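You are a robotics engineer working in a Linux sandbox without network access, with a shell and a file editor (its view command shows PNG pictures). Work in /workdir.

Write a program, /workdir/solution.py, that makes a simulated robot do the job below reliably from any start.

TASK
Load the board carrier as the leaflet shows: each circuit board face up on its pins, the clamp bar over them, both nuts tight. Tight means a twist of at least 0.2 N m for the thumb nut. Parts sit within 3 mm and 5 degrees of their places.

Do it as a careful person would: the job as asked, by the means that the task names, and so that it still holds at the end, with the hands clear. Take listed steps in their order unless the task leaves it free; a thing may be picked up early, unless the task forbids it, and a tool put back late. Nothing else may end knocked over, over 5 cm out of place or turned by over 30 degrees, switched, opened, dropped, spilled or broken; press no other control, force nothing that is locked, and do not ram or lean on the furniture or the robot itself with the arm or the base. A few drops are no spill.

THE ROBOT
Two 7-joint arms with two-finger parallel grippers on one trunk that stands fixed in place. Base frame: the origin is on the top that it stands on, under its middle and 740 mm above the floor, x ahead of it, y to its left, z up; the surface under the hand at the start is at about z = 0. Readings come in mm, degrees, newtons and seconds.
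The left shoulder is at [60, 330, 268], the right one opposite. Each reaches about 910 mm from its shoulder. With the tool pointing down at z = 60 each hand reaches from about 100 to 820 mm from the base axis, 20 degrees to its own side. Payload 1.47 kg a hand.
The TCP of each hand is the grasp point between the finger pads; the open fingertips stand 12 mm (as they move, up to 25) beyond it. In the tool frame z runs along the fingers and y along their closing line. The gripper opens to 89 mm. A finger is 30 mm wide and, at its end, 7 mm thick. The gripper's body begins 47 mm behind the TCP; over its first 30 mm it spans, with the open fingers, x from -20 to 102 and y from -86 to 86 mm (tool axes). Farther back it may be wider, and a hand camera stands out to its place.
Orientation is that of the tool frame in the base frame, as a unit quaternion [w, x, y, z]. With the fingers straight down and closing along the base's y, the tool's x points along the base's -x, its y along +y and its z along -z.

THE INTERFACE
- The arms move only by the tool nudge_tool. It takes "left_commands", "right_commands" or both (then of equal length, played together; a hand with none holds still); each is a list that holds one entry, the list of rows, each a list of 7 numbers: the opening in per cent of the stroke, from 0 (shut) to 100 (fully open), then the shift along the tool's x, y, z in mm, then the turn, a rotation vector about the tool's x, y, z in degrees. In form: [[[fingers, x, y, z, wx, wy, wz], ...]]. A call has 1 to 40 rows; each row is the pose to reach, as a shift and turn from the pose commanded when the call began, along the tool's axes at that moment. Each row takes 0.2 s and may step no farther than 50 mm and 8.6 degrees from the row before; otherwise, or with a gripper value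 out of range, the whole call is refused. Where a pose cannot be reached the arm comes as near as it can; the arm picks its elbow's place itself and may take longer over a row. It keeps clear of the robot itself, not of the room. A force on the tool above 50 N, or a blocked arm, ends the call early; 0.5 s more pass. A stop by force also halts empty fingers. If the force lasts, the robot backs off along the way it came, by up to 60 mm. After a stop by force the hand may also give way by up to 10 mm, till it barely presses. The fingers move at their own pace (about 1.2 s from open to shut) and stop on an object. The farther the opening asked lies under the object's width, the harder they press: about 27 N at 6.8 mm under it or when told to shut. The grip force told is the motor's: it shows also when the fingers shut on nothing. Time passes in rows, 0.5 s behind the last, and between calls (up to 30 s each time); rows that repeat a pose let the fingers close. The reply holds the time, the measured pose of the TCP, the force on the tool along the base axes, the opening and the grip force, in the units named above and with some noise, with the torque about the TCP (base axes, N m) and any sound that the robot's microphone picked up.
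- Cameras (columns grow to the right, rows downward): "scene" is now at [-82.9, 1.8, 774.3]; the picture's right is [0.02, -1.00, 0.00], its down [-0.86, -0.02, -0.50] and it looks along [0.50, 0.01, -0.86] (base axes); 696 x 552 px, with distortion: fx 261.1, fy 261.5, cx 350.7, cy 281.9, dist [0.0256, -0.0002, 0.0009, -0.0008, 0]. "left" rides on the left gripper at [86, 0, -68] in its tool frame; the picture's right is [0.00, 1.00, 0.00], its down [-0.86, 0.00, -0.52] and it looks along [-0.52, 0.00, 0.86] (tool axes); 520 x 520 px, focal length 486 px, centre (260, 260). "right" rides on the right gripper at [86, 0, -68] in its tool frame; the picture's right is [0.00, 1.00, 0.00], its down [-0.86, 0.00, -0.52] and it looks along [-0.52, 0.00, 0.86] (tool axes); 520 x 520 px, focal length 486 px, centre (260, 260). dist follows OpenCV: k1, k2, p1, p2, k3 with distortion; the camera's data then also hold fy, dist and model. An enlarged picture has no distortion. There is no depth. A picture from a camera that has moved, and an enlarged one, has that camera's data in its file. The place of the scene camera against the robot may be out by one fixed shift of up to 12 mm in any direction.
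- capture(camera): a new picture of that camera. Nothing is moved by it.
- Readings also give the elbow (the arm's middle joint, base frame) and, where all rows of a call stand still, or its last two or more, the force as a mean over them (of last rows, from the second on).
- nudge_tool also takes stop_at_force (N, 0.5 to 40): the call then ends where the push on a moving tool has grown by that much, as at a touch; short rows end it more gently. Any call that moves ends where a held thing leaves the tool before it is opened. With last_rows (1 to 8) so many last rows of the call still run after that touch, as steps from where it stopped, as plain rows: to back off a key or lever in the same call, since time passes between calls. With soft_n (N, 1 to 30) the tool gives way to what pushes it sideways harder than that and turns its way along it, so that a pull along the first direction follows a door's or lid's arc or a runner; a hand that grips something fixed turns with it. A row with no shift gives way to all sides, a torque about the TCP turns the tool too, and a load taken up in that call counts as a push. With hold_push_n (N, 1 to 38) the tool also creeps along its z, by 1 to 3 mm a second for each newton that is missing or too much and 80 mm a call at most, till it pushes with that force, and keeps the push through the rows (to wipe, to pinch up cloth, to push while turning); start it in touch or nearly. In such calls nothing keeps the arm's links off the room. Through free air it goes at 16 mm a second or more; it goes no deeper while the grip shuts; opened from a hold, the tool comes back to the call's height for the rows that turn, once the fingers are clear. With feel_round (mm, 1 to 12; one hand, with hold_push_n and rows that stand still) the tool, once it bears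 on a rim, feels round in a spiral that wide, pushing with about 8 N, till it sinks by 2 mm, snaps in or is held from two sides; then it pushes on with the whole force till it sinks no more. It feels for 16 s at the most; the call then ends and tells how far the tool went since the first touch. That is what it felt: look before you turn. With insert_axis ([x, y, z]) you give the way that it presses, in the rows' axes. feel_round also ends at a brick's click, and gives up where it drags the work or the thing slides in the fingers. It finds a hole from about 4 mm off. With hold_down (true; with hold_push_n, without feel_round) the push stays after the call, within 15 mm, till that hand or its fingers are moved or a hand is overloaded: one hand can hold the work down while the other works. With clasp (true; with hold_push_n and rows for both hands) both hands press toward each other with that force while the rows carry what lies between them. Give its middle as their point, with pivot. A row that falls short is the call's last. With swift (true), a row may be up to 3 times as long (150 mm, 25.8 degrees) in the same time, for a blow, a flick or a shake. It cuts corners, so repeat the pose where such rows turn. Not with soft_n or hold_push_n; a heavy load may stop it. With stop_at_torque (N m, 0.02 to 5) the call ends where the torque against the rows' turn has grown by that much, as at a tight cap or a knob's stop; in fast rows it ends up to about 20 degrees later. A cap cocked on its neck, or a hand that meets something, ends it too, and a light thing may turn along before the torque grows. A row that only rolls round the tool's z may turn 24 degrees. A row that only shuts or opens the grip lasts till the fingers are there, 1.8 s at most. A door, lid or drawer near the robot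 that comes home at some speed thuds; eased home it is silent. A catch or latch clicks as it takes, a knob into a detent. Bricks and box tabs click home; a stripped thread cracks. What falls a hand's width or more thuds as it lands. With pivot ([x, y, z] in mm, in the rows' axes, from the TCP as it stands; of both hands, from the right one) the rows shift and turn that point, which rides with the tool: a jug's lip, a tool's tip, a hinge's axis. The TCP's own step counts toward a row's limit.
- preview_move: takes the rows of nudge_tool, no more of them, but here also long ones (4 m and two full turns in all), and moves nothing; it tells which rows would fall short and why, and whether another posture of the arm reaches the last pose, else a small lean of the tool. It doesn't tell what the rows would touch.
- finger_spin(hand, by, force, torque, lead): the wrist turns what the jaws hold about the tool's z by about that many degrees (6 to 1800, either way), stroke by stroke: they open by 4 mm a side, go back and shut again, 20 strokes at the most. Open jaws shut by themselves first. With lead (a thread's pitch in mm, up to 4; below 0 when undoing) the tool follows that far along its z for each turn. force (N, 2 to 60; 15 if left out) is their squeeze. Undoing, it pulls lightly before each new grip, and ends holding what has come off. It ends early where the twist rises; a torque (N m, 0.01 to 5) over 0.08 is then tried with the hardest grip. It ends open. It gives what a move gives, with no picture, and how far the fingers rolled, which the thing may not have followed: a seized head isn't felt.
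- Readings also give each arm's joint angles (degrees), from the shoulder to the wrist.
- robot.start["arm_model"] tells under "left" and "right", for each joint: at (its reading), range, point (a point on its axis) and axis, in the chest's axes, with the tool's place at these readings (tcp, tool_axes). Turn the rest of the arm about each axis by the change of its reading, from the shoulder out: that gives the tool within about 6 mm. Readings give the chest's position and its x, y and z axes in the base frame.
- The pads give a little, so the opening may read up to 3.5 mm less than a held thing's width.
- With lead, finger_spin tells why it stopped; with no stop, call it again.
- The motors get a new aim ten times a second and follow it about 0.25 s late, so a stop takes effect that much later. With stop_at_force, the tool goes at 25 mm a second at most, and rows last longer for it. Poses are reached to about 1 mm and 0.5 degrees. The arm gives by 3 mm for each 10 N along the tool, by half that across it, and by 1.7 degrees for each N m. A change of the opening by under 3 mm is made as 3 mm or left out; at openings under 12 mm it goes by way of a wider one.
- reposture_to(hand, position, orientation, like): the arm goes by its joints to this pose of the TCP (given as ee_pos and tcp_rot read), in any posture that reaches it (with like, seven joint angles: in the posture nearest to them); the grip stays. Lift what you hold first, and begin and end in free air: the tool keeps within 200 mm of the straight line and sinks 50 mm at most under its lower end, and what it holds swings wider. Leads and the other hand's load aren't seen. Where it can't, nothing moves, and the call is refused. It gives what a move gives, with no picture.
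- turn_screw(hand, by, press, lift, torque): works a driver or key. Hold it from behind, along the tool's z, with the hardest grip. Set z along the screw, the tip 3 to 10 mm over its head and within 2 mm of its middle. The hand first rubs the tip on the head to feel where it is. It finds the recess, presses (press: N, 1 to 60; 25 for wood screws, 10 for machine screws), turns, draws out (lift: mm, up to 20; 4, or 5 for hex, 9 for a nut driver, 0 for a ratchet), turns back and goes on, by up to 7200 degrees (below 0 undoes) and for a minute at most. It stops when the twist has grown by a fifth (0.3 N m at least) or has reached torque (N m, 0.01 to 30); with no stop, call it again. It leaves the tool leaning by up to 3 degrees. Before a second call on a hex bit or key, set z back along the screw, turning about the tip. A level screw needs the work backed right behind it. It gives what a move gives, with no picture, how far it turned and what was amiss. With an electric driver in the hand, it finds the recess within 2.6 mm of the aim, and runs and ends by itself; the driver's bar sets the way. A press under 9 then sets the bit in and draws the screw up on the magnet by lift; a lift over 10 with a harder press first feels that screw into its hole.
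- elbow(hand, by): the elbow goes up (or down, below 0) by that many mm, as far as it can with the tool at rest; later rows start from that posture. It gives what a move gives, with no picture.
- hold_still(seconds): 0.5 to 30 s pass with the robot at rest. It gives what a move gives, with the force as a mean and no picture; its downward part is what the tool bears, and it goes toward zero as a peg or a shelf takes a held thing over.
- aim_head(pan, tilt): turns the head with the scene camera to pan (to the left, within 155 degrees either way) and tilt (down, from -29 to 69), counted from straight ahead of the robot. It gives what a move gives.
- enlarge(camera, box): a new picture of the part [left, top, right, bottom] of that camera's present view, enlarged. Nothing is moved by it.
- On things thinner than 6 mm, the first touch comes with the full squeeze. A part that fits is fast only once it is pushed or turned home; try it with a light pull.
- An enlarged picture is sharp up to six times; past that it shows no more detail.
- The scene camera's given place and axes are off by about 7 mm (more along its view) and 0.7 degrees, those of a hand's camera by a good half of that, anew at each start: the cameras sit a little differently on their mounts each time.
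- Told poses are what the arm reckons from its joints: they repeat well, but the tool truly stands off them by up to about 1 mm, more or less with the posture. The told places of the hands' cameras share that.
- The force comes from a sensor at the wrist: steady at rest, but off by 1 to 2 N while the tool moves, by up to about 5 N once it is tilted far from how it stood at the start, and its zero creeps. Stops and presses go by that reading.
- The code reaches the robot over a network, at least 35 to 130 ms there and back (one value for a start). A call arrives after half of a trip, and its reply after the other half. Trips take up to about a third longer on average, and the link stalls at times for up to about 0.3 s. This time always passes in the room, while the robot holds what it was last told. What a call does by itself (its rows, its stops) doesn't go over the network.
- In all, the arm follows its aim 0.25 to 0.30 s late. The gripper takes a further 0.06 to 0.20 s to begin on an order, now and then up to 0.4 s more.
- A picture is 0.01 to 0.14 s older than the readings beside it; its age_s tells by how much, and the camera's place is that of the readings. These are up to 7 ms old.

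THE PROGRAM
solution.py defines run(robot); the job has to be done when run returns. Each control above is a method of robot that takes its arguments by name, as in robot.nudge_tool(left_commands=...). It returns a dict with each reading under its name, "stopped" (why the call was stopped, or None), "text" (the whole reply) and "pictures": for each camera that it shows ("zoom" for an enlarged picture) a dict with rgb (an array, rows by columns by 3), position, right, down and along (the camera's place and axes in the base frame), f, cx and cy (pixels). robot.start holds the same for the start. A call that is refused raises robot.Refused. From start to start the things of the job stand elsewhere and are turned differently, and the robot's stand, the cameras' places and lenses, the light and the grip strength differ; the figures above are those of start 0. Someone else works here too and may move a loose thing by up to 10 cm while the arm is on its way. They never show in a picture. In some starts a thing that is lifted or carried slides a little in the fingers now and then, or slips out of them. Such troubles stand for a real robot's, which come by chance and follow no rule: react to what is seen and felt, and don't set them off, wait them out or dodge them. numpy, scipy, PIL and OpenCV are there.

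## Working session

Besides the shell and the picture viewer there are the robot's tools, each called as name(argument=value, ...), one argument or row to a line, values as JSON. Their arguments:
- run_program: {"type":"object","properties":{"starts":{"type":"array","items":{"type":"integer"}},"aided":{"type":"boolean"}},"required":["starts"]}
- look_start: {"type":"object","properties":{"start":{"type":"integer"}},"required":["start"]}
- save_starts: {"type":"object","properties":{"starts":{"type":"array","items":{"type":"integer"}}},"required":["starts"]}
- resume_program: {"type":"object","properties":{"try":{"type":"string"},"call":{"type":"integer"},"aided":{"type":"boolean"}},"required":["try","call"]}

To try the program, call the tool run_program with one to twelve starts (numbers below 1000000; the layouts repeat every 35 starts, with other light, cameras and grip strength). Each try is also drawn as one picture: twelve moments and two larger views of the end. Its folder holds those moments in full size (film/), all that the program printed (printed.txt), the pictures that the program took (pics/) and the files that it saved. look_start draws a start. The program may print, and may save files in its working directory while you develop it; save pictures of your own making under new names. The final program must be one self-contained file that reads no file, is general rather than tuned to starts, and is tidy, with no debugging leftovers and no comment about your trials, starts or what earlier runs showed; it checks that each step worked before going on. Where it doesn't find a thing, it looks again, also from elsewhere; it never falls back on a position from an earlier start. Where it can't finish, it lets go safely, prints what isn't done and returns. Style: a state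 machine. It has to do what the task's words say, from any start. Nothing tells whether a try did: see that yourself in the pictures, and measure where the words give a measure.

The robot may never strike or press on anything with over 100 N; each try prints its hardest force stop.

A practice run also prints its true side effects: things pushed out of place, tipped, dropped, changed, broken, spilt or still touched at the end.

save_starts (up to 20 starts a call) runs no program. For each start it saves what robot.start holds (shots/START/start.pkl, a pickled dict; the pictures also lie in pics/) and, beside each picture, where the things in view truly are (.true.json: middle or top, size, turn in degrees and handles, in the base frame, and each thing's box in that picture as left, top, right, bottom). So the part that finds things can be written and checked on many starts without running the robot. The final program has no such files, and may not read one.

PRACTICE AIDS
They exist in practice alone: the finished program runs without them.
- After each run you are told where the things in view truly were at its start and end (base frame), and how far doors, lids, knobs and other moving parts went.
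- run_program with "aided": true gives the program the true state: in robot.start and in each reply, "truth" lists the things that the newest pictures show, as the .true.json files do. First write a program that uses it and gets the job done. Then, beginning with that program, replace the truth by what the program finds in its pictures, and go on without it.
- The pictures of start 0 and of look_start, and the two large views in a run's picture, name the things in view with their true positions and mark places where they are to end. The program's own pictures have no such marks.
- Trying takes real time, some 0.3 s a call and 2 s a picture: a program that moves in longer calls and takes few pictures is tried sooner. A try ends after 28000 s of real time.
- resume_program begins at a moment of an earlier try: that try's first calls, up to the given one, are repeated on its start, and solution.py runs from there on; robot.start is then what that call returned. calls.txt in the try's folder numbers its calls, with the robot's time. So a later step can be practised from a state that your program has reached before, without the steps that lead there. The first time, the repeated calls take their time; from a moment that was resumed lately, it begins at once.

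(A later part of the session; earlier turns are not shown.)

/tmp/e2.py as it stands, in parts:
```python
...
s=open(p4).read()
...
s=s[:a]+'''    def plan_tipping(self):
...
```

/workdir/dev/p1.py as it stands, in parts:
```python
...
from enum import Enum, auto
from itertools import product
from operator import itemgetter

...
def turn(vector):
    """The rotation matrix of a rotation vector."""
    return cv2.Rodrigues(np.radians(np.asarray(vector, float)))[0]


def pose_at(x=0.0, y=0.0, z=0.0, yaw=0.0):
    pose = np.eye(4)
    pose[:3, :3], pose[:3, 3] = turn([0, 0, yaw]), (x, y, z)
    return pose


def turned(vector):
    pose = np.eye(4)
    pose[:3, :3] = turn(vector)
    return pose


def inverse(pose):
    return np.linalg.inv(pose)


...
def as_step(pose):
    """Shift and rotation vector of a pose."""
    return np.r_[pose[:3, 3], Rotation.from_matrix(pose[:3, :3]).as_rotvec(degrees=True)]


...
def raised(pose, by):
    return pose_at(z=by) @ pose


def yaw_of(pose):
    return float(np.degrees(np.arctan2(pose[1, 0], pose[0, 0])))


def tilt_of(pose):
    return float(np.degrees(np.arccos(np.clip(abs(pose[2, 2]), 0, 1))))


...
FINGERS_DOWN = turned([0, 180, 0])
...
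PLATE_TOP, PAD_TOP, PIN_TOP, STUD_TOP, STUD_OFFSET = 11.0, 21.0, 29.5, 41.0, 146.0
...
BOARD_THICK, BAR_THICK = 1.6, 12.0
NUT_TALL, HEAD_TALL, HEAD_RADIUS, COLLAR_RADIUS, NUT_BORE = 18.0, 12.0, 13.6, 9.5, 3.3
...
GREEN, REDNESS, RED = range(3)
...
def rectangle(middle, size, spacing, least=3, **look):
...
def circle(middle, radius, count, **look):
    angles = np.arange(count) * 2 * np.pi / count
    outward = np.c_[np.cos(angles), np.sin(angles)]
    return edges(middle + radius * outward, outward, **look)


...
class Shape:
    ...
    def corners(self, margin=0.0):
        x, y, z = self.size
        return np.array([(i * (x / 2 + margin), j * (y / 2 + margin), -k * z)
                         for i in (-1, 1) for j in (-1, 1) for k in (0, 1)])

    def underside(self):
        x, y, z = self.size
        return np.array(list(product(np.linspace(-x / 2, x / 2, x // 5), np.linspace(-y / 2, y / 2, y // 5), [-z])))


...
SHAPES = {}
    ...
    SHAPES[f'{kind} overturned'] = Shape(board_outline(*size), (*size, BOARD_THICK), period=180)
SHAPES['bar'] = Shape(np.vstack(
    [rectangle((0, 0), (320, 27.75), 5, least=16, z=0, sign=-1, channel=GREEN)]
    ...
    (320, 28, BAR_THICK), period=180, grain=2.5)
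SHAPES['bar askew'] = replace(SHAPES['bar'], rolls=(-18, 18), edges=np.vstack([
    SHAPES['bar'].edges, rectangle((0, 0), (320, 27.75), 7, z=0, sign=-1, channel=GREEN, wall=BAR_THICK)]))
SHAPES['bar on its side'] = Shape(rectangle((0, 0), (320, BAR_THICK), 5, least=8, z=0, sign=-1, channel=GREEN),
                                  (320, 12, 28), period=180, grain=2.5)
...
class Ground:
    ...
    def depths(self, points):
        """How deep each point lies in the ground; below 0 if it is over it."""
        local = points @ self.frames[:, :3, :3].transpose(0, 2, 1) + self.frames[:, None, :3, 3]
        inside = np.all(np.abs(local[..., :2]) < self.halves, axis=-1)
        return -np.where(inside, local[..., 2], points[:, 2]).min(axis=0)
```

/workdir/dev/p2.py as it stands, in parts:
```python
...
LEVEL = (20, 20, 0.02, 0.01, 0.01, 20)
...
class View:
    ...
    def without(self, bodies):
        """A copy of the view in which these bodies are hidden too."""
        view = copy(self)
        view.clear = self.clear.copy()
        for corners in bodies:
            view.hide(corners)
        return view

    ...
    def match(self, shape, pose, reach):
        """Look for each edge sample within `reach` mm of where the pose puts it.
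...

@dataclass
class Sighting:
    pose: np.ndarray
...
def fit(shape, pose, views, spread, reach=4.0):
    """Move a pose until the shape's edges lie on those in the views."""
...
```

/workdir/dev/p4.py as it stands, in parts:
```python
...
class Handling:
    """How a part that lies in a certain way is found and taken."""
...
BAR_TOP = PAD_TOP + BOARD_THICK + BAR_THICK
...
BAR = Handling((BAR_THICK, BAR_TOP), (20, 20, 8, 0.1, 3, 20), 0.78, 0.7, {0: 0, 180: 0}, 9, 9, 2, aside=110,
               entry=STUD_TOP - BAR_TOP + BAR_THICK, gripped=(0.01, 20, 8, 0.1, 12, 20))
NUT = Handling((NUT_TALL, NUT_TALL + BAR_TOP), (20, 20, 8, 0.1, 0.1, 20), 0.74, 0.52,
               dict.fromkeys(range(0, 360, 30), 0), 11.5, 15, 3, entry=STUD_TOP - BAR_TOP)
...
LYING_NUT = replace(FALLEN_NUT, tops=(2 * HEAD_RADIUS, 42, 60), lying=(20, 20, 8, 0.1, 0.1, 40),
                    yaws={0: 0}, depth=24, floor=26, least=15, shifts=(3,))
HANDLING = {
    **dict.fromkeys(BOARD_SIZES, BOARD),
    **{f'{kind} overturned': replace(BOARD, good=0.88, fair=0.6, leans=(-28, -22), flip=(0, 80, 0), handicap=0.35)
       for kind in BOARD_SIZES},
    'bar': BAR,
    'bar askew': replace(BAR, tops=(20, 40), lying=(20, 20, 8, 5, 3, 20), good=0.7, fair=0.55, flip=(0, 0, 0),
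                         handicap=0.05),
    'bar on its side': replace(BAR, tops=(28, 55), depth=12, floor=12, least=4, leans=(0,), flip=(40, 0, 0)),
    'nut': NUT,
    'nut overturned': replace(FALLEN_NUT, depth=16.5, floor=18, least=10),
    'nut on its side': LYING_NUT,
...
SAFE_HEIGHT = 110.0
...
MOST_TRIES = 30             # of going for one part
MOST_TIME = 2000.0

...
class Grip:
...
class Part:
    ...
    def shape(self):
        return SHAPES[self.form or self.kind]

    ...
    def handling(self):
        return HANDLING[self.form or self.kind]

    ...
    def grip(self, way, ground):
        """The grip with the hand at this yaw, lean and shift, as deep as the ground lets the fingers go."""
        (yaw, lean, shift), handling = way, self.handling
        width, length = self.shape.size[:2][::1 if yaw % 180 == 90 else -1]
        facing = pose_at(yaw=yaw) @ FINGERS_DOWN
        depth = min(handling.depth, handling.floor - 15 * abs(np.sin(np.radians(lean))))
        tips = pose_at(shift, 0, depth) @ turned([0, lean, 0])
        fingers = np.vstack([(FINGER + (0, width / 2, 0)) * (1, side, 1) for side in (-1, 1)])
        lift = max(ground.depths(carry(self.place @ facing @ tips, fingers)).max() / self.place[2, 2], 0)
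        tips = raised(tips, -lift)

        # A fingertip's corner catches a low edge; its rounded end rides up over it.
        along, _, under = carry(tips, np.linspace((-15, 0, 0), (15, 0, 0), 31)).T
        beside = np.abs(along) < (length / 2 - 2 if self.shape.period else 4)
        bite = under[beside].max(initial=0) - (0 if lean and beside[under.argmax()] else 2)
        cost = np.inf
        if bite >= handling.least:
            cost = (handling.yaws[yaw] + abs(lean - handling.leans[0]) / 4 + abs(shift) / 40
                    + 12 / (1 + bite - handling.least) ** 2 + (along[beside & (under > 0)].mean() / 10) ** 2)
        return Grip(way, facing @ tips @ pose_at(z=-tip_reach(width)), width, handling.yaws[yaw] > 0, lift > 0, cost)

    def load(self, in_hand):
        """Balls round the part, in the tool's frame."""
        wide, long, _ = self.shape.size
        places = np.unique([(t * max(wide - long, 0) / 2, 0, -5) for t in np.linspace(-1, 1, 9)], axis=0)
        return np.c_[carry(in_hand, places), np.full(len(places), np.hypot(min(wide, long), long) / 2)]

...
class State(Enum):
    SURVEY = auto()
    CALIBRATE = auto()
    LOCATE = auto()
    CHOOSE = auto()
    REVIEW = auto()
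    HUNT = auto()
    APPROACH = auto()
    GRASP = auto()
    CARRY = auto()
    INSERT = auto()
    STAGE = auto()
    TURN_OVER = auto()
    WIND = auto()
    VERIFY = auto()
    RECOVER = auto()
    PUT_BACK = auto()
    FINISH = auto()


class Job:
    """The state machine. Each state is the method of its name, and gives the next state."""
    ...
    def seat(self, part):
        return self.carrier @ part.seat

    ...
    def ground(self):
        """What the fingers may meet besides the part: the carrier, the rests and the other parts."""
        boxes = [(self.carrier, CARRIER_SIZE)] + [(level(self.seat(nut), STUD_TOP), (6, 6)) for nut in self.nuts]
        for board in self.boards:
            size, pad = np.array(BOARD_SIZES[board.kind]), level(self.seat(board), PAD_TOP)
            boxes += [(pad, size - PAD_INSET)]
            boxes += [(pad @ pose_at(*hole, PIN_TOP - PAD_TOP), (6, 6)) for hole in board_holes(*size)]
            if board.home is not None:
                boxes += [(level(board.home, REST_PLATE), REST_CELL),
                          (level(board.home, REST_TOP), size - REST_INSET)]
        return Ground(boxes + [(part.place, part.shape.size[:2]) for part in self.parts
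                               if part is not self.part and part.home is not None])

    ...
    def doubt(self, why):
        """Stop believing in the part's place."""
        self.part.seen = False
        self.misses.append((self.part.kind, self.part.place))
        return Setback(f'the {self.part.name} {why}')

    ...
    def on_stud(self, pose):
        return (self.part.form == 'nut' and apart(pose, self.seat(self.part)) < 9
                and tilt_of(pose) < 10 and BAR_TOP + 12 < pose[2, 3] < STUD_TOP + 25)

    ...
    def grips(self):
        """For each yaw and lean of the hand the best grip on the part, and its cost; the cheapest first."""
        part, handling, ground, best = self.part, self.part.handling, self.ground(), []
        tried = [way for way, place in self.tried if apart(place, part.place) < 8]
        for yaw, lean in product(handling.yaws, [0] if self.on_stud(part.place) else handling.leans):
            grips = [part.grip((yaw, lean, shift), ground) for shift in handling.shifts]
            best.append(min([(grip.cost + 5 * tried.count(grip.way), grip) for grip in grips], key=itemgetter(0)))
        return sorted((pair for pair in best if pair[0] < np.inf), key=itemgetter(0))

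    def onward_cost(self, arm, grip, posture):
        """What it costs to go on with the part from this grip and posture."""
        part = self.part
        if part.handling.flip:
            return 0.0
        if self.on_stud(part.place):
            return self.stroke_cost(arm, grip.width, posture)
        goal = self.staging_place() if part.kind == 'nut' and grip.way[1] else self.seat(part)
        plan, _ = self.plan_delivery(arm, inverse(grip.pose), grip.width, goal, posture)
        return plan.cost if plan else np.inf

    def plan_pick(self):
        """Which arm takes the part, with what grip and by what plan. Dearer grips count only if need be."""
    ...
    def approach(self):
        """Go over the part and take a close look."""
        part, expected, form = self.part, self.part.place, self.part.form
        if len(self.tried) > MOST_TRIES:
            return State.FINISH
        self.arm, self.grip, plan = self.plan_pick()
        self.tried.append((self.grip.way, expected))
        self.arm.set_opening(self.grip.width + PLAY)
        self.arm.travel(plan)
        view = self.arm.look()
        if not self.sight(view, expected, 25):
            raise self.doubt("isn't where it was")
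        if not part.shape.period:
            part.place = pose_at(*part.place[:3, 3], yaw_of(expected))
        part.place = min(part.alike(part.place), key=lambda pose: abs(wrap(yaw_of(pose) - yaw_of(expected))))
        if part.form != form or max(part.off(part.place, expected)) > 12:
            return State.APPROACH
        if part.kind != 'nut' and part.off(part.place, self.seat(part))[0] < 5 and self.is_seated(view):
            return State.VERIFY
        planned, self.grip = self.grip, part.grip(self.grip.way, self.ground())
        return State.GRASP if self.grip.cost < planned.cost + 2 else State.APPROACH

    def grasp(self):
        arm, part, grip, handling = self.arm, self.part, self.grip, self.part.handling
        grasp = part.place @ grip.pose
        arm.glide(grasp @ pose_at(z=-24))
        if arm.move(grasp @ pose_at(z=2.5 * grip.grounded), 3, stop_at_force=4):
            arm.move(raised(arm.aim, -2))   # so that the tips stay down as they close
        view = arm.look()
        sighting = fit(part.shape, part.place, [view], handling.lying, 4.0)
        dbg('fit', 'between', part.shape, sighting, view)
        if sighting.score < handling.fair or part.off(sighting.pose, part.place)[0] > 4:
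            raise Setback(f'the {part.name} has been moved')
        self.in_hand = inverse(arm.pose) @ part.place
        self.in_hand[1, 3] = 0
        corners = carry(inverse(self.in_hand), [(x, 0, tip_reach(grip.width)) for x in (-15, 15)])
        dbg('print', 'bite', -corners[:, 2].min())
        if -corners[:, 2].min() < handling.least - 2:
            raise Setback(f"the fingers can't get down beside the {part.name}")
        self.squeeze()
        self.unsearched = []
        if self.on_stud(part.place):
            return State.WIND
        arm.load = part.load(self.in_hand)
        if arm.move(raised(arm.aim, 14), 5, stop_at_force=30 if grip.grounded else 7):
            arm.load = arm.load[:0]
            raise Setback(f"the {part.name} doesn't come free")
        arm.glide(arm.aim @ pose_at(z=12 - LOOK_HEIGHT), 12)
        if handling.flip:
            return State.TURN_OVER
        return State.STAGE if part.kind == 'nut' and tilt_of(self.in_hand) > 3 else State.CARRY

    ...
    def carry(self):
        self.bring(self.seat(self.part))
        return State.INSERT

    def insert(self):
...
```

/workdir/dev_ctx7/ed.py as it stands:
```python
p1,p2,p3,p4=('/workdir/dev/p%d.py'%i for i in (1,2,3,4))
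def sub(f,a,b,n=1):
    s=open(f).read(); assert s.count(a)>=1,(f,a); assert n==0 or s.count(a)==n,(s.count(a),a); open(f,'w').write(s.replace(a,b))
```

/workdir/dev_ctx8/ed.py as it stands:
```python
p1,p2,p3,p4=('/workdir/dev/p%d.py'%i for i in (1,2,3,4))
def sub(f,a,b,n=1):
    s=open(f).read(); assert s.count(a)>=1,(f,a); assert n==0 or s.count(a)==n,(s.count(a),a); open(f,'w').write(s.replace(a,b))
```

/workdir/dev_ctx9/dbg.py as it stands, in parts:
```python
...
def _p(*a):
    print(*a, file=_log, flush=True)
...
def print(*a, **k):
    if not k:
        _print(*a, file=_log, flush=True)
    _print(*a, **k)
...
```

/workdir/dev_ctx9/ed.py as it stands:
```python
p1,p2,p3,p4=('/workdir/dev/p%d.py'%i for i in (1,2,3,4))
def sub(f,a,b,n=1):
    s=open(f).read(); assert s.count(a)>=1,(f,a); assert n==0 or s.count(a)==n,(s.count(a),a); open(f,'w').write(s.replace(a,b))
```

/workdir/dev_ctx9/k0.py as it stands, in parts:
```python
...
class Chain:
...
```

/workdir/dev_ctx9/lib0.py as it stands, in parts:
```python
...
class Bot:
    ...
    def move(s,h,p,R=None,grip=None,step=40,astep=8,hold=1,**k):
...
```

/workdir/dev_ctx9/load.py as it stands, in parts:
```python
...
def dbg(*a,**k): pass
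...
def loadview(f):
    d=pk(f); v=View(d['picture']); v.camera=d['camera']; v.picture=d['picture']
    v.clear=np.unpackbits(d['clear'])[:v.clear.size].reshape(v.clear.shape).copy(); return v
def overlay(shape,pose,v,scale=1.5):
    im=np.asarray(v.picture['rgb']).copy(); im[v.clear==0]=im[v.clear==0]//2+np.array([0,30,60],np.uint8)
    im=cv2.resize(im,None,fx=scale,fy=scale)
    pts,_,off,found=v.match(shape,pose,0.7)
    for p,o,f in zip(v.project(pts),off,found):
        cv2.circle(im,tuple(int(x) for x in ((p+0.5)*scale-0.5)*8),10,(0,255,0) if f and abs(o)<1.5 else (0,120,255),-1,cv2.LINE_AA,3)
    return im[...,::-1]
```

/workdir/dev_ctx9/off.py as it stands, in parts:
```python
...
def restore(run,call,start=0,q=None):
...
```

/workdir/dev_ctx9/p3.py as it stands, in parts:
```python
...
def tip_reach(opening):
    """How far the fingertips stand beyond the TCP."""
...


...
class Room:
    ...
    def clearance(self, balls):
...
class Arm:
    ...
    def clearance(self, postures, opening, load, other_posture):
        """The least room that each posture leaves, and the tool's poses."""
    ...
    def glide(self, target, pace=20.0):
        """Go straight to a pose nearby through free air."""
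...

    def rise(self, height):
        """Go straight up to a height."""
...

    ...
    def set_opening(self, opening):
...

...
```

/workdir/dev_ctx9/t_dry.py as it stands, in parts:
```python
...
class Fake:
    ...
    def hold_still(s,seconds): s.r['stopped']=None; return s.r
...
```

View /workdir/m0.png

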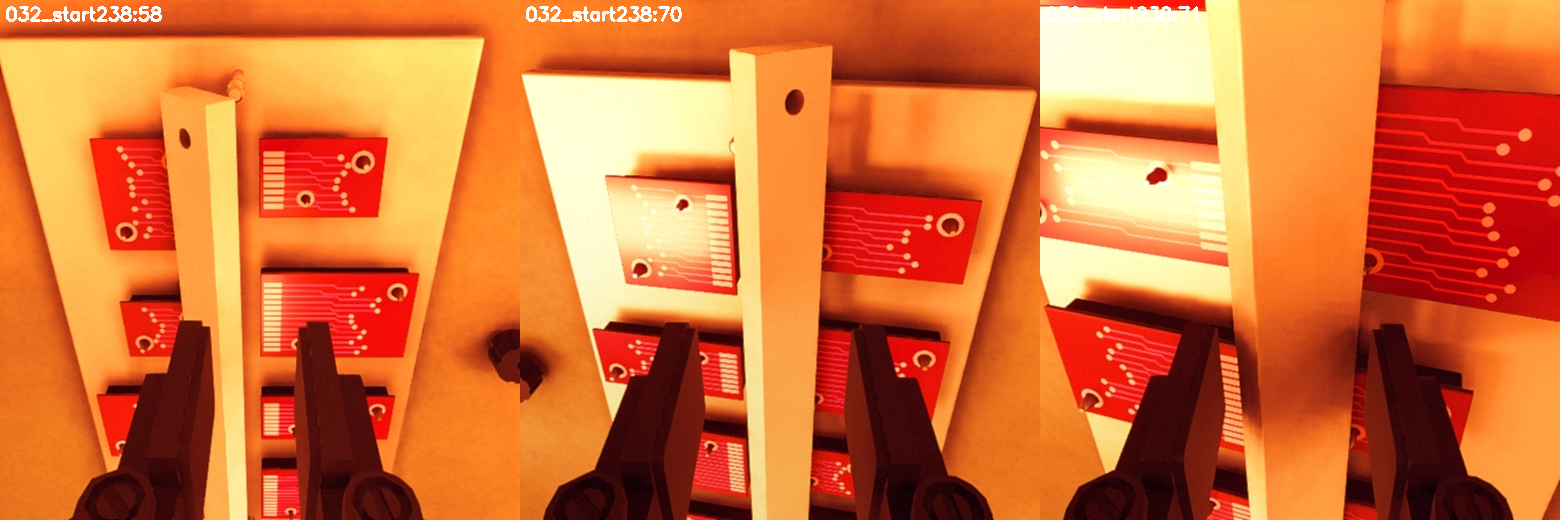

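```bash
cd /workdir; cat > /tmp/e.py <<'E'
import sys; sys.path.insert(0,'/workdir/dev')
from ed import *
sub(p1,"rolls=(-18, 18)","rolls=(-45, -18, 18, 45)")
sub(p1,'''    def underside(self):
        x, y, z = self.size
''','''    def underside(self, margin=0):
        x, y, z = np.add(self.size, (2 * margin, 2 * margin, 0)).astype(int)
''') if False else None
sub(p1,'''    def underside(self):
        x, y, z = self.size
        return np.array(list(product(np.linspace(-x / 2, x / 2, x // 5), np.linspace(-y / 2, y / 2, y // 5), [-z])))
''','''    def underside(self, margin=0):
        across = [np.linspace(-1, 1, (side + 2 * margin) // 5) * (side / 2 + margin) for side in self.size[:2]]
        return np.array(list(product(*across, [-self.size[2]])))
''')
sub(p4,"depth=24, floor=26, least=15, shifts=(3,))","depth=24, floor=26, least=9, shifts=(3,))")
sub(p4,"depth=16.5, floor=18, least=10)","depth=16.5, floor=18, least=6.5)")
sub(p4,'''            cost = (handling.yaws[yaw] + abs(lean - handling.leans[0]) / 4 + abs(shift) / 40
                    + 12 / (1 + bite - handling.least) ** 2 + (along[beside & (under > 0)].mean() / 10) ** 2)
''','''            spare = (bite - handling.least) / max(handling.least / 3, 1)
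            cost = (handling.yaws[yaw] + abs(lean - handling.leans[0]) / 4 + abs(shift) / 40
                    + 12 / (1 + spare) ** 2 + (along[beside & (under > 0)].mean() / 10) ** 2)
''')
sub(p4,'''    def load(self, in_hand):''','''    def press(self, yaw, lean):
        """The shut fingertips on the part's highest level, as a grip of no width."""
        body = carry(self.place, self.shape.corners())
        tips = pose_at(*body[:, :2].mean(axis=0), body[:, 2].max(), yaw_of(self.place) + yaw) @ FINGERS_DOWN
        tool = tips @ turned([0, lean, 0]) @ pose_at(12 * np.sign(lean), 0, -tip_reach(0))
        return Grip((yaw, lean, 0), inverse(self.place) @ tool, 0, False, True, 40 + lean + 3 * (yaw % 180 > 0))

    def load(self, in_hand):''')
sub(p4,"    GRASP = auto()\n","    DRAG = auto()\n    GRASP = auto()\n")
sub(p4,'''        return sorted((pair for pair in best if pair[0] < np.inf), key=itemgetter(0))
''','''        if not self.on_stud(part.place):
            best += [(grip.cost, grip) for grip in starmap(part.press, product(range(0, 360, 45), (0, 25)))]
        return sorted((pair for pair in best if pair[0] < np.inf), key=itemgetter(0))
''')
sub(p1,"from itertools import product\n","from itertools import product, starmap\n")
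sub(p4,'''        if part.handling.flip:
            return 0.0
''','''        if part.handling.flip or not grip.width:
            return 0.0
''')
sub(p4,'''            return State.VERIFY
        planned, self.grip''','''            return State.VERIFY
        if not self.grip.width:
            return State.DRAG
        planned, self.grip''')
sub(p4,'''    def grasp(self):''','''    def way_out(self):
        """The shift, over ground that doesn't rise, after which the part lies most freely."""
        part, ground, choices = self.part, self.ground(), []
        under, ring = (carry(part.place, part.shape.underside(margin)) for margin in (0, 18))
        for heading, length in product(range(0, 360, 15), (20, 40)):
            shift = length * turn([0, 0, heading])[:, 0]
            sunk = [np.maximum(ground.depths(under + t * shift), 0).mean() for t in np.linspace(0, 1, 9)]
            crowding = np.maximum(ground.depths(ring + shift), 0).mean()
            room = self.rig.room.clearance(np.r_[part.place[:2, 3] + shift[:2], SAFE_HEIGHT, 0][None])
            choices.append((3 * max(sunk) + crowding + length / 200 - min(room, 120) / 60, shift))
        dbg('print', 'ways out', [(round(float(c), 2), s.round()) for c, s in sorted(choices, key=itemgetter(0))[:4]])
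        return sorted(choices, key=itemgetter(0))[len(self.tried) // 3][1]

    def drag(self):
        """Press on a part that can't be gripped where it lies, and draw it into the open."""
        arm, part, shift = self.arm, self.part, pose_at(*self.way_out())
        self.grip = min(starmap(part.press, [self.grip.way[:2]]), key=lambda grip: grip.cost)
        touch = part.place @ self.grip.pose
        arm.set_opening(0)
        arm.glide(raised(touch, 8))
        if not arm.move(raised(touch, -14), 2, stop_at_force=4):
            raise self.doubt("isn't felt")
        arm.move(shift @ raised(arm.aim, -0.7), 4, stop_at_force=15)
        arm.rise(SAFE_HEIGHT)
        part.place, part.seen, self.unsearched = shift @ part.place, False, []
        return State.HUNT

    def grasp(self):''')
sub(p4,'''        self.grip = min(starmap(part.press, [self.grip.way[:2]]), key=lambda grip: grip.cost)
        touch = part.place @ self.grip.pose
''','''        touch = part.place @ part.press(*self.grip.way[:2]).pose
''')
E
python /tmp/e.py; cat > dev/t_reach.py <<'E'
import sys,re; sys.path.insert(0,'/workdir/dev')
from off import *
def first_reach(run):
    st=None; out=[]
    for l in open(f'/workdir/runs/{run}/log.txt'):
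        m=re.match(r'STATE (\w+) (.*) t=\d+ call (\d+)',l)
        if m: st=int(m[3])
        if 'out of reach' in l: out.append(st)
    return out
if __name__=='__main__':
  for run in sys.argv[1:]:
    for call in first_reach(run)[:2]:
        job=restore(run,call); p=job.part
        print(run,call,p.form,'in carrier',as_step(inverse(job.carrier)@p.place))
        g=job.grips()
        try: r=job.plan_pick(); r=(r[0].side,r[1].way,r[1].width)
        except Setback as e: r=str(e)
        job.tried=[]
        print('   ',[(x.way,round(float(c),1)) for c,x in g[:4]],r,'out',job.way_out()@job.carrier[:3,:3])
E
python dev/t_reach.py 032_start229 032_start234 032_start237 032_start233 032_start223; N=9 python dev/t_sight.py bar 032_start238 032_start234 032_start224 2>&1 | head -40
```

```text
032_start229 369 nut on its side in carrier [348.35  45.55  19.08   0.     0.    45.  ]
    [((0, 0, 3), 9.2), ((0, -15, 3), 12.4), ((0, 15, 3), 13.3), ((0, 0, 0), 40.0)] ('right', (0, 0, 3), 26) out [39.66 -5.24  0.  ]
032_start229 379 nut on its side in carrier [349.26  46.5   16.2    0.     0.    44.51]
    [((0, 0, 3), 13.2), ((0, 15, 3), 16.3), ((0, 0, 0), 40.0), ((180, 0, 0), 40.0)] ('right', (0, 0, 3), 26) out [39.65 -5.24  0.  ]
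032_start234 366 nut leaning in carrier [-180.78  -44.27   13.79    0.      0.     68.68]
    [((0, -15, 3), 7.2), ((0, -28, 3), 9.2), ((0, 0, 3), 10.3), ((0, 15, 3), 18.6)] ('right', (0, -15, 3), 26) out [-19.28   5.32   0.  ]
032_start234 375 nut leaning in carrier [-178.73  -43.31   16.2     0.      0.     66.66]
    [((0, -28, 3), 5.5), ((0, -15, 3), 6.2), ((0, 0, 3), 8.7), ((0, 15, 3), 13.7)] ('right', (0, -15, 3), 26) out [-34.79 -19.74   0.  ]
032_start237 289 nut overturned in carrier [-112.02  105.02    7.      0.      0.      8.46]
    [((270, -28, 0), 1.3), ((240, -28, 0), 2.0), ((270, -15, 0), 6.7), ((240, -15, 0), 8.6)] ('right', (240, -28, 0), 26) out [31.32 24.88  0.  ]
032_start237 298 nut overturned in carrier [-112.11  105.24    7.      0.      0.      8.45]
    [((270, -28, 0), 1.3), ((240, -28, 0), 2.0), ((270, -15, 0), 5.7), ((240, -15, 0), 8.6)] ('right', (240, -28, 0), 26) out [31.32 24.88  0.  ]
032_start233 278 bar in carrier [ -67.54  117.74    1.     -0.     -0.   -178.15]
    [((0, 0, 0), 40.0), ((180, 0, 0), 40.0), ((45, 0, 0), 43.0), ((90, 0, 0), 43.0)] ('left', (180, 0, 0), 0) out [16.44 11.39  0.  ]
032_start233 288 bar in carrier [ -67.81  117.95    1.     -0.     -0.   -178.13]
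    [((0, 0, 0), 40.0), ((180, 0, 0), 40.0), ((45, 0, 0), 43.0), ((90, 0, 0), 43.0)] ('left', (180, 0, 0), 0) out [-18.09   8.54   0.  ]
032_start223 357 nut on its side in carrier [202.7  164.96  16.2    0.     0.   150.61]
    [((0, 15, 3), 12.4), ((0, 0, 3), 13.2), ((0, 0, 0), 40.0), ((180, 0, 0), 40.0)] ('right', (0, 15, 3), 26) out [-39.99   0.72   0.  ]
032_start223 404 nut on its side in carrier [206.58 165.6   16.2    0.     0.   -27.89]
    [((0, -15, 3), 15.2), ((0, -28, 3), 16.5), ((0, 0, 3), 18.2), ((0, 0, 0), 40.0)] ('right', (0, -15, 3), 26) out [-39.99   0.72   0.  ]
start238 v055_right HUNT bar true [356.  49.  37.] -88 48 -> NONE 2s
start238 v056_left HUNT bar true [356.  49.  37.] -88 48 -> NONE 1s
start238 v057_left HUNT bar true [356.  49.  37.] -88 48 -> ('bar_on_its_side', array([-20.,  -0.,  16.]), 93, 0, np.float64(0.99)) 2s
start238 v058_left APPR bar true [356.  49.  37.] -88 48 -> NONE 1s
start238 v063_right HUNT bar true [356.  49.  37.] -88 48 -> ('bar_on_its_side', array([-24.,  10.,  21.]), 93, 0, np.float64(0.96)) 1s
start238 v069_left HUNT bar true [356.  49.  37.] -88 48 -> ('bar_askew', array([-0., -2., -0.]), 93, 10, np.float64(0.8)) 2s
start238 v070_left APPR bar true [356.  49.  37.] -88 48 -> ('bar_askew', array([ 0., -0.,  2.]), 93, 16, np.float64(0.82)) 1s
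start234 v079_right HUNT bar true [281.   1.  37.] -90 35 -> ('bar_askew', array([  4., -16., -11.]), 90, 32, np.float64(0.86)) 2s
start234 v080_right HUNT bar true [281.   1.  37.] -90 35 -> ('bar_askew', array([-1., -1., -1.]), 90, 34, np.float64(0.99)) 1s
start234 v081_right APPR bar true [281.   1.  37.] -90 35 -> ('bar_askew', array([-0., -1.,  0.]), 90, 38, np.float64(0.92)) 1s
start224 v055_left APPR bar true [461.  68.   6.] 92 180 -> ('bar', array([ 1., -0.,  0.]), 92, 0, np.float64(1.0)) 0s
```

```bash
cd /workdir; cat > /tmp/e.py <<'E'
import sys; sys.path.insert(0,'/workdir/dev')
from off import *
ims=[]
for n in ('v055_right','v057_left','v058_left','v063_right','v069_left','v070_left'):
    v=loadview(f'/workdir/runs/032_start238/{n}.pkl'); sh=SHAPES['bar askew']
    r=[fit(sh,pose_at(356,49,37,-88)@turned([k,0,0])@pose_at(z=6),[v],HANDLING['bar askew'].lying,4) for k in (48,-48)]
    b=max(r,key=lambda s:s.score); print(n,[(round(s.score,2),round(tilt_of(s.pose)),carry(s.pose,(0,0,-6)).round()) for s in r]); ims.append(overlay(sh,b.pose,v,1))
cv2.imwrite('/workdir/m0.png',np.vstack([np.hstack(ims[:3]),np.hstack(ims[3:])]))
E
python /tmp/e.py
```

```text
v055_right [(np.float64(0.66), 54, array([361.,  46.,  33.])), (np.float64(0.75), 47, array([359.,  43.,  31.]))]
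v057_left [(np.float64(0.29), 58, array([358.,  50.,  31.])), (np.float64(0.69), 48, array([358.,  50.,  34.]))]
v058_left [(np.float64(0.64), 55, array([358.,  54.,  21.])), (np.float64(0.66), 48, array([357.,  51.,  34.]))]
v063_right [(np.float64(0.31), 47, array([357.,  43.,  30.])), (np.float64(0.77), 48, array([357.,  49.,  37.]))]
v069_left [(np.float64(0.58), 39, array([356.,  49.,  38.])), (np.float64(0.77), 49, array([356.,  48.,  35.]))]
v070_left [(np.float64(0.61), 35, array([357.,  48.,  42.])), (np.float64(0.75), 48, array([357.,  49.,  37.]))]
```

View /workdir/m0.png

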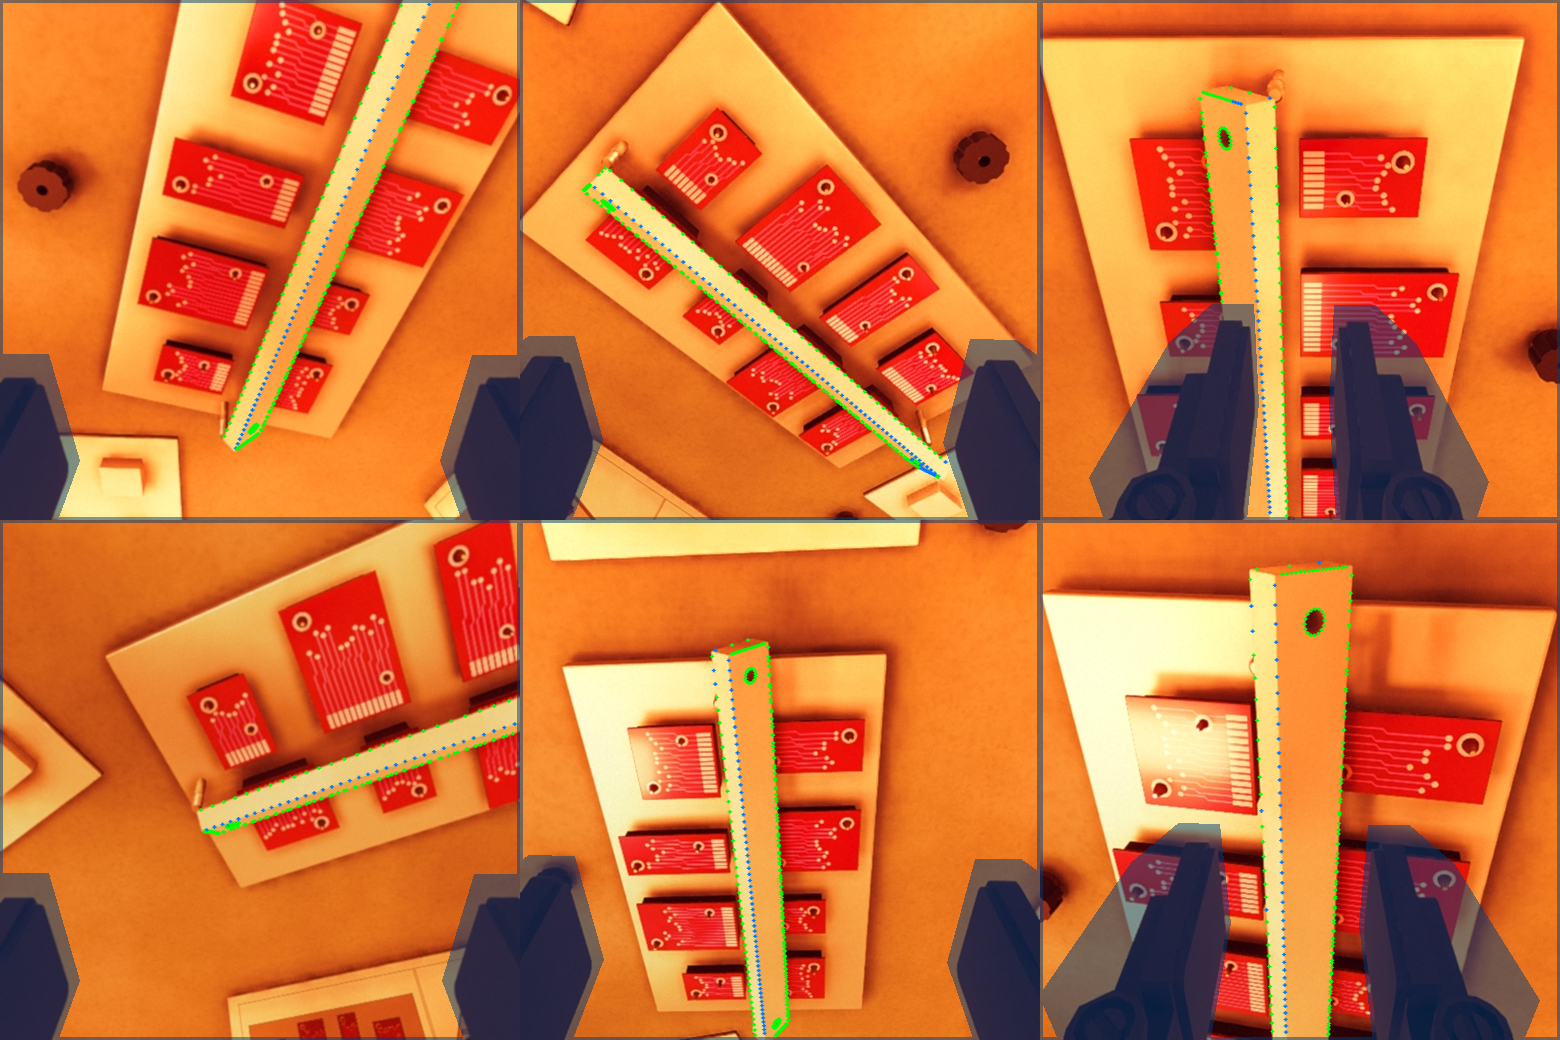

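```bash
cd /workdir; export OMP_NUM_THREADS=1 OPENBLAS_NUM_THREADS=1; N=5 python dev/t_sight.py bar $(cd runs; ls -d 029* 032*) > /tmp/a.txt 2>&1; cat > /tmp/e.py <<'E'
import sys; sys.path.insert(0,'/workdir/dev')
from ed import *
s=open(p1).read(); i=s.index("SHAPES['bar'] = "); j=s.index("SHAPES['bar on its side']")
s=s[:i]+'''SHAPES['bar'] = Shape(bar_edges(wall=0), (320, 28, BAR_THICK), period=180, grain=2.5)
SHAPES['bar askew'] = replace(SHAPES['bar'], edges=bar_edges(wall=BAR_THICK), rolls=(-45, -18, 18, 45))
'''+s[j:]
s=s.replace('''@dataclass
class Shape:''','''def bar_edges(wall):
    return np.vstack([rectangle((0, 0), (320, 27.75), 5, least=16, z=0, sign=-1, channel=GREEN, wall=wall)]
                     + [circle((x, 0), 3.75, 16, z=0, sign=1, channel=GREEN) for x in (-STUD_OFFSET, STUD_OFFSET)])


@dataclass
class Shape:''')
open(p1,'w').write(s)
E
python /tmp/e.py;  N=5 python dev/t_sight.py bar $(cd runs; ls -d 029* 032*) > /tmp/b.txt 2>&1; paste -d'\n' <(sed 's/np.float64//; s/array//; s/ [0-9]*s$//' /tmp/a.txt) <(sed 's/np.float64//; s/array//; s/ [0-9]*s$//' /tmp/b.txt) | awk 'NR%2==1{a=$0} NR%2==0{ if (a!=$0) {split($0,p,"->"); print a " ==>" p[2]} else n++} END{print n " same"}'
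```

```text
start222 v056_right HUNT bar true [403.  48.  33.] -87 19 -> ('bar_askew', ([ 1.,  1., -2.]), 93, 19, (1.0)) ==> ('bar_askew', ([ 1.,  1., -1.]), 93, 20, (1.0))
start222 v057_right APPR bar true [403.  48.  33.] -87 19 -> ('bar_askew', ([0., 1., 1.]), 93, 19, (0.98)) ==> ('bar', ([ 4., -1.,  7.]), 93, 0, (0.86))
start227 v062_right HUNT bar true [385. -64.  11.] 83 21 -> ('bar_askew', ([ 0., -0., -1.]), 83, 22, (0.95)) ==> ('bar_askew', ([ 1., -0., -2.]), 83, 25, (0.96))
start227 v063_right APPR bar true [385. -64.  11.] 83 21 -> ('bar_askew', ([-0.,  0., -1.]), 83, 21, (1.0)) ==> ('bar_askew', ([-0.,  1., -1.]), 83, 20, (1.0))
start234 v079_right HUNT bar true [281.   1.  37.] -90 35 -> ('bar_askew', ([  4., -16., -11.]), 90, 32, (0.86)) ==> ('bar_askew', ([  4., -17., -12.]), 90, 32, (0.84))
start234 v080_right HUNT bar true [281.   1.  37.] -90 35 -> ('bar_askew', ([-1., -1., -1.]), 90, 34, (0.99)) ==> ('bar_askew', ([-2., -2., -3.]), 90, 36, (0.98))
start234 v081_right APPR bar true [281.   1.  37.] -90 35 -> ('bar_askew', ([-0., -1.,  0.]), 90, 38, (0.92)) ==> ('bar_askew', ([ 0., -1.,  0.]), 90, 39, (0.92))
start238 v055_right HUNT bar true [356.  49.  37.] -88 48 -> NONE ==> ('bar_askew', ([ 3., -8., -8.]), 93, 46, (1.0))
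start238 v058_left APPR bar true [356.  49.  37.] -88 48 -> NONE ==> ('bar_askew', ([ 1.,  2., -4.]), 93, 48, (0.99))
start238 v069_left HUNT bar true [356.  49.  37.] -88 48 -> ('bar_askew', ([-0., -2., -0.]), 93, 10, (0.8)) ==> ('bar_askew', ([ 0., -6., -3.]), 93, 48, (0.87))
32 same
```

```bash
cd /workdir; export OMP_NUM_THREADS=1 OPENBLAS_NUM_THREADS=1; cat > /tmp/e.py <<'E'
import sys; sys.path.insert(0,'/workdir/dev')
from ed import *
sub(p1,'''SHAPES['bar askew'] = replace(SHAPES['bar'], edges=bar_edges(wall=BAR_THICK), rolls=(-45, -18, 18, 45))
''','''SHAPES['bar askew'] = replace(SHAPES['bar'], edges=np.vstack([bar_edges(0), bar_edges(BAR_THICK)]), rolls=(-18, 18))
SHAPES['bar on its edge'] = replace(SHAPES['bar'], edges=bar_edges(BAR_THICK), rolls=(-45, 45))
''')
sub(p1,"Shape(bar_edges(wall=0),","Shape(bar_edges(0),")
sub(p4,'''    'bar askew': replace(BAR, tops=(20, 40), lying=(20, 20, 8, 5, 3, 20), good=0.7, fair=0.55, flip=(0, 0, 0),
                         handicap=0.05),
''','''    'bar askew': ROLLED_BAR,
    'bar on its edge': replace(ROLLED_BAR, good=0.8, handicap=0.08),
''')
sub(p4,"NUT = Handling((NUT_TALL, NUT_TALL + BAR_TOP)","""ROLLED_BAR = replace(BAR, tops=(20, 40), lying=(20, 20, 8, 5, 3, 20), good=0.7, fair=0.55, flip=(0, 0, 0),
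                     handicap=0.05)
NUT = Handling((NUT_TALL, NUT_TALL + BAR_TOP)""")
sub(p4,"tops=(28, 55), depth=12, floor=12, least=4, leans=(0,), flip=(40, 0, 0)),","tops=(28, 55), depth=12, floor=12, least=4, leans=(0,), flip=(40, 0, 0),\n                               handicap=0.1),")
E
python /tmp/e.py;  N=5 python dev/t_sight.py bar $(cd runs; ls -d 029* 032*) > /tmp/b.txt 2>&1; sed 's/np.float64//; s/array//; s/ [0-9]*s$//' /tmp/b.txt | cut -c6-
```

```text
23 v159_left HUNT bar true [438. 215.  14.] -92 90 -> ('bar_on_its_side', ([ 1., -1.,  0.]), 88, 0, (1.0))
23 v160_left HUNT bar true [438. 215.  14.] -92 90 -> ('bar_on_its_side', ([-0., -2., -5.]), 88, 0, (1.0))
23 v161_left HUNT bar true [438. 215.  14.] -92 90 -> ('bar_on_its_side', ([ 2., -1.,  0.]), 88, 0, (1.0))
23 v162_left HUNT bar true [438. 215.  14.] -92 90 -> ('bar_on_its_side', ([ 1., -0.,  0.]), 88, 0, (1.0))
23 v166_left HUNT bar true [438. 215.  14.] -92 90 -> NONE
23 v184_left HUNT bar true [438. 215.  14.] -92 90 -> ('bar_on_its_side', ([ 1., -0.,  0.]), 88, 0, (1.0))
3 v138_left HUNT bar true [338. -59.  33.] -92 90 -> ('bar_on_its_side', ([ 6.,  9., -7.]), 86, 0, (0.93))
3 v139_right HUNT bar true [338. -59.  33.] -92 90 -> ('bar_on_its_side', ([-3., 23., -5.]), 89, 3, (0.98))
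3 v140_right HUNT bar true [338. -59.  33.] -92 90 -> ('bar_on_its_side', ([ 0., -0., -1.]), 89, 3, (1.0))
3 v141_right HUNT bar true [338. -59.  33.] -92 90 -> ('bar_on_its_side', ([ 3., -4., -2.]), 84, 0, (1.0))
3 v142_right HUNT bar true [338. -59.  33.] -92 90 -> ('bar_on_its_side', ([-6., -3., -6.]), 88, 4, (1.0))
3 v144_left HUNT bar true [338. -59.  33.] -92 90 -> ('bar_on_its_side', ([ 3.,  6., -8.]), 87, 0, (0.91))
213 v061_right APPR bar true [397. -79.   6.] -97 180 -> ('bar', ([0., 0., 0.]), 83, 0, (1.0))
222 v056_right HUNT bar true [403.  48.  33.] -87 19 -> ('bar_askew', ([ 1.,  1., -2.]), 93, 19, (1.0))
222 v057_right APPR bar true [403.  48.  33.] -87 19 -> ('bar_askew', ([0., 1., 1.]), 93, 17, (0.94))
223 v055_left HUNT bar true [373.  83.  34.] -87 2 -> ('bar', ([ 0.,  1., -0.]), 94, 0, (0.82))
223 v056_left APPR bar true [373.  83.  34.] -87 2 -> ('bar', ([-0.,  2.,  1.]), 93, 0, (0.82))
224 v055_left APPR bar true [461.  68.   6.] 92 180 -> ('bar', ([ 1., -0.,  0.]), 92, 0, (1.0))
227 v062_right HUNT bar true [385. -64.  11.] 83 21 -> ('bar_askew', ([ 0., -0., -1.]), 83, 22, (0.96))
227 v063_right APPR bar true [385. -64.  11.] 83 21 -> ('bar_askew', ([-0.,  0., -1.]), 83, 21, (1.0))
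229 v055_left APPR bar true [413.  34.  11.] -93 173 -> ('bar', ([ 0.,  2., -0.]), 87, 0, (0.88))
233 v075_left APPR bar true [426. 171.   6.] -93 180 -> ('bar', ([-0., -1.,  0.]), 87, 0, (1.0))
233 v080_left HUNT bar true [426. 171.   6.] -93 180 -> ('bar', ([ 0., -0.,  0.]), 87, 0, (1.0))
233 v085_left HUNT bar true [426. 171.   6.] -93 180 -> ('bar', ([ 0., -0.,  0.]), 87, 0, (1.0))
233 v090_left HUNT bar true [426. 171.   6.] -93 180 -> ('bar', ([-0., -0., -2.]), 87, 0, (0.85))
233 v095_left HUNT bar true [426. 171.   6.] -93 180 -> ('bar', ([-1.,  2., -4.]), 87, 0, (1.0))
233 v100_left HUNT bar true [426. 171.   6.] -93 180 -> NONE
234 v079_right HUNT bar true [281.   1.  37.] -90 35 -> ('bar_on_its_edge', ([  2., -10.,  -7.]), 90, 34, (0.83))
234 v080_right HUNT bar true [281.   1.  37.] -90 35 -> ('bar_askew', ([-1., -1., -1.]), 90, 35, (0.98))
234 v081_right APPR bar true [281.   1.  37.] -90 35 -> ('bar_askew', ([-0., -1., -0.]), 90, 36, (0.92))
237 v055_right HUNT bar true [292.  57.  33.] -25 3 -> ('bar', ([17., -5.,  2.]), 156, 0, (0.8))
237 v056_right APPR bar true [292.  57.  33.] -25 3 -> ('bar', ([2., 0., 2.]), 155, 0, (0.87))
237 v057_right APPR bar true [292.  57.  33.] -25 3 -> ('bar', ([2., 0., 2.]), 155, 0, (0.86))
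238 v055_right HUNT bar true [356.  49.  37.] -88 48 -> ('bar_on_its_edge', ([ 3., -6., -6.]), 93, 47, (1.0))
238 v056_left HUNT bar true [356.  49.  37.] -88 48 -> NONE
238 v057_left HUNT bar true [356.  49.  37.] -88 48 -> ('bar_on_its_side', ([-20.,  -0.,  16.]), 93, 0, (0.99))
238 v058_left APPR bar true [356.  49.  37.] -88 48 -> ('bar_on_its_edge', ([ 1.,  1., -3.]), 93, 48, (0.99))
238 v063_right HUNT bar true [356.  49.  37.] -88 48 -> ('bar_on_its_edge', ([ 1., -0., -0.]), 93, 48, (0.99))
238 v069_left HUNT bar true [356.  49.  37.] -88 48 -> ('bar_on_its_edge', ([ 0., -6., -3.]), 93, 48, (0.87))
239 v062_right APPR bar true [384. -16.   6.] -92 0 -> ('bar', ([ 0., -1.,  0.]), 89, 0, (1.0))
240 v062_right HUNT bar true [448.  34.  14.] -88 90 -> ('bar_on_its_side', ([ 2., -0., -4.]), 92, 0, (0.94))
240 v063_right APPR bar true [448.  34.  14.] -88 90 -> ('bar_on_its_side', ([ 1.,  0., -2.]), 92, 0, (1.0))
```

```bash
cd /workdir; cat > /tmp/e.py <<'E'
import sys; sys.path.insert(0,'/workdir/dev')
from ed import *
sub(p4,'''        for board in self.boards:
            sighting = fit(board.shape, self.seat(board), self.scene[1:], LEVEL, 4.0)
''','''        views = [view.without([carry(self.bar.place, self.bar.shape.corners(3))] * self.bar.seen)
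                 for view in self.scene[1:]]
        for board in self.boards:
            sighting = fit(board.shape, self.seat(board), views, LEVEL, 4.0)
''')
E
python /tmp/e.py; cat dev/resume.py; cat dev/build.py; grep -n "STATE" runs/032_start238/log.txt | sed -n '/clamp bar/,$p' | head -12
```

```text
"""python dev/resume.py RUN CALL [STATE] -> dev/_resume.py to be appended by build.py"""
import sys,base64,zlib
run,call=sys.argv[1],int(sys.argv[2])
blob=base64.b64encode(zlib.compress(open(f'/workdir/runs/{run}/job{call:03d}.pkl','rb').read())).decode()
state=sys.argv[3] if len(sys.argv)>3 else None
open('/workdir/dev/_resume.py','w').write(f'''
def restore(robot):
    import base64,zlib
    d=_pickle.loads(zlib.decompress(base64.b64decode("{blob}")))
    def chain_init(self,model,chest): self.__dict__.update(model)
    Chain.__init__=chain_init
    start=dict(robot.start)
    if 'left_ee_pos' not in start: start=dict(robot.hold_still(seconds=0.5))
    start['arm_model']=d.pop('model'); start.setdefault('chest position',[0,0,268])
    start.setdefault('pictures',{{}})
    class Wrap:
        Refused=robot.Refused
        def __getattr__(s,k): return getattr(robot,k)
    w=Wrap(); w.start=start
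    job=Job(w)
    job.rig.room.__dict__.update(d.pop('room'))
    for s,m in d.pop('arms').items(): job.rig.arms[s].__dict__.update(m)
    for p,q in zip(job.parts,d.pop('parts')): p.__dict__.update(q)
    i=d.pop('part'); job.part=None if i is None else job.parts[i]
    a=d.pop('arm'); job.arm=a and job.rig.arms[a]
    d.pop('readings',None); state=d.pop('state'); job.__dict__.update(d)
    job.grip=job.grip and Grip(**job.grip)
    return job,State[{state!r} or state]
def run(robot):
    job,state=restore(robot); job.run(state)
''')
import sys,glob
final='final' in sys.argv
s=''.join(open(f).read() for f in sorted(glob.glob('/workdir/dev/p[0-9].py')))
if final: s=''.join(l for l in s.splitlines(True) if not l.strip().startswith('dbg('))
else: s+=open('/workdir/dev/dbg.py').read()
for f in sys.argv[1:]:
    if f.endswith('.py'): s+='\n'+open(f).read()
open('/workdir/solution.py','w').write(s)
compile(s,'solution.py','exec'); print(len(s.splitlines()),'lines')
292:STATE REVIEW clamp bar t=262 call 179
303:STATE LOCATE clamp bar t=265 call 184
305:STATE CHOOSE clamp bar t=265 call 184
306:STATE APPROACH clamp bar t=265 call 184
313:STATE GRASP clamp bar t=271 call 188
321:STATE CARRY clamp bar t=280 call 194
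325:STATE RECOVER clamp bar t=283 call 196
326:STATE SURVEY clamp bar t=283 call 196
329:STATE LOCATE clamp bar t=285 call 201
332:STATE CHOOSE clamp bar t=285 call 202
333:STATE HUNT clamp bar t=285 call 202
348:STATE APPROACH clamp bar t=306 call 215
```

```bash
cd /workdir; cat > dev/resumes.py <<'E'
"""python dev/resumes.py RUN:CALL[:STATE] ... -> dev/_resume.py that picks the dump by the clock"""
import sys,base64,zlib
blobs=[]
for a in sys.argv[1:]:
    run,call,*st=a.split(':')
    blobs.append((base64.b64encode(zlib.compress(open(f'/workdir/runs/{run}/job{int(call):03d}.pkl','rb').read())).decode(),st[0] if st else None))
open('/workdir/dev/_resume.py','w').write(f'''
def restore(robot):
    import base64,zlib
    start=dict(robot.start)
    if 'left_ee_pos' not in start: start=dict(robot.hold_still(seconds=0.5))
    ds=[(_pickle.loads(zlib.decompress(base64.b64decode(b))),s) for b,s in {blobs!r}]
    d,forced=min(ds,key=lambda x:abs(x[0]['readings']['clock']-start['clock'])+sum(np.abs(np.subtract(x[0]['readings'][k],start[k])).sum() for k in ('left_ee_pos','right_ee_pos')))
    _p('RESUMED',d['readings']['clock'],start['clock'])
    def chain_init(self,model,chest): self.__dict__.update(model)
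    Chain.__init__=chain_init
    start['arm_model']=d.pop('model'); start.setdefault('chest position',[0,0,268])
    start.setdefault('pictures',{{}})
    class Wrap:
        Refused=robot.Refused
        def __getattr__(s,k): return getattr(robot,k)
    w=Wrap(); w.start=start
    job=Job(w)
    job.rig.room.__dict__.update(d.pop('room'))
    for s,m in d.pop('arms').items(): job.rig.arms[s].__dict__.update(m)
    for p,q in zip(job.parts,d.pop('parts')): p.__dict__.update(q)
    i=d.pop('part'); job.part=None if i is None else job.parts[i]
    a=d.pop('arm'); job.arm=a and job.rig.arms[a]
    d.pop('readings',None); state=d.pop('state'); job.__dict__.update(d)
    job.grip=job.grip and Grip(**job.grip)
    return job,State[forced or state]
def run(robot):
    job,state=restore(robot); job.run(state)
''')
E
cat > dev/x11.py <<'E'
# practice: stop once the present part is in place
_verify=Job.verify
def _v(self):
    _verify(self); return State.FINISH
Job.verify=_v
E
sed -i 's/^MOST_TIME = 2000.0/MOST_TIME = 3000.0/' dev/p4.py
python dev/resumes.py 032_start233:278 032_start238:202 032_start229:369 032_start234:366 032_start237:289 032_start223:357; python dev/build.py dev/_resume.py dev/x11.py
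```

```text
1953 lines
```

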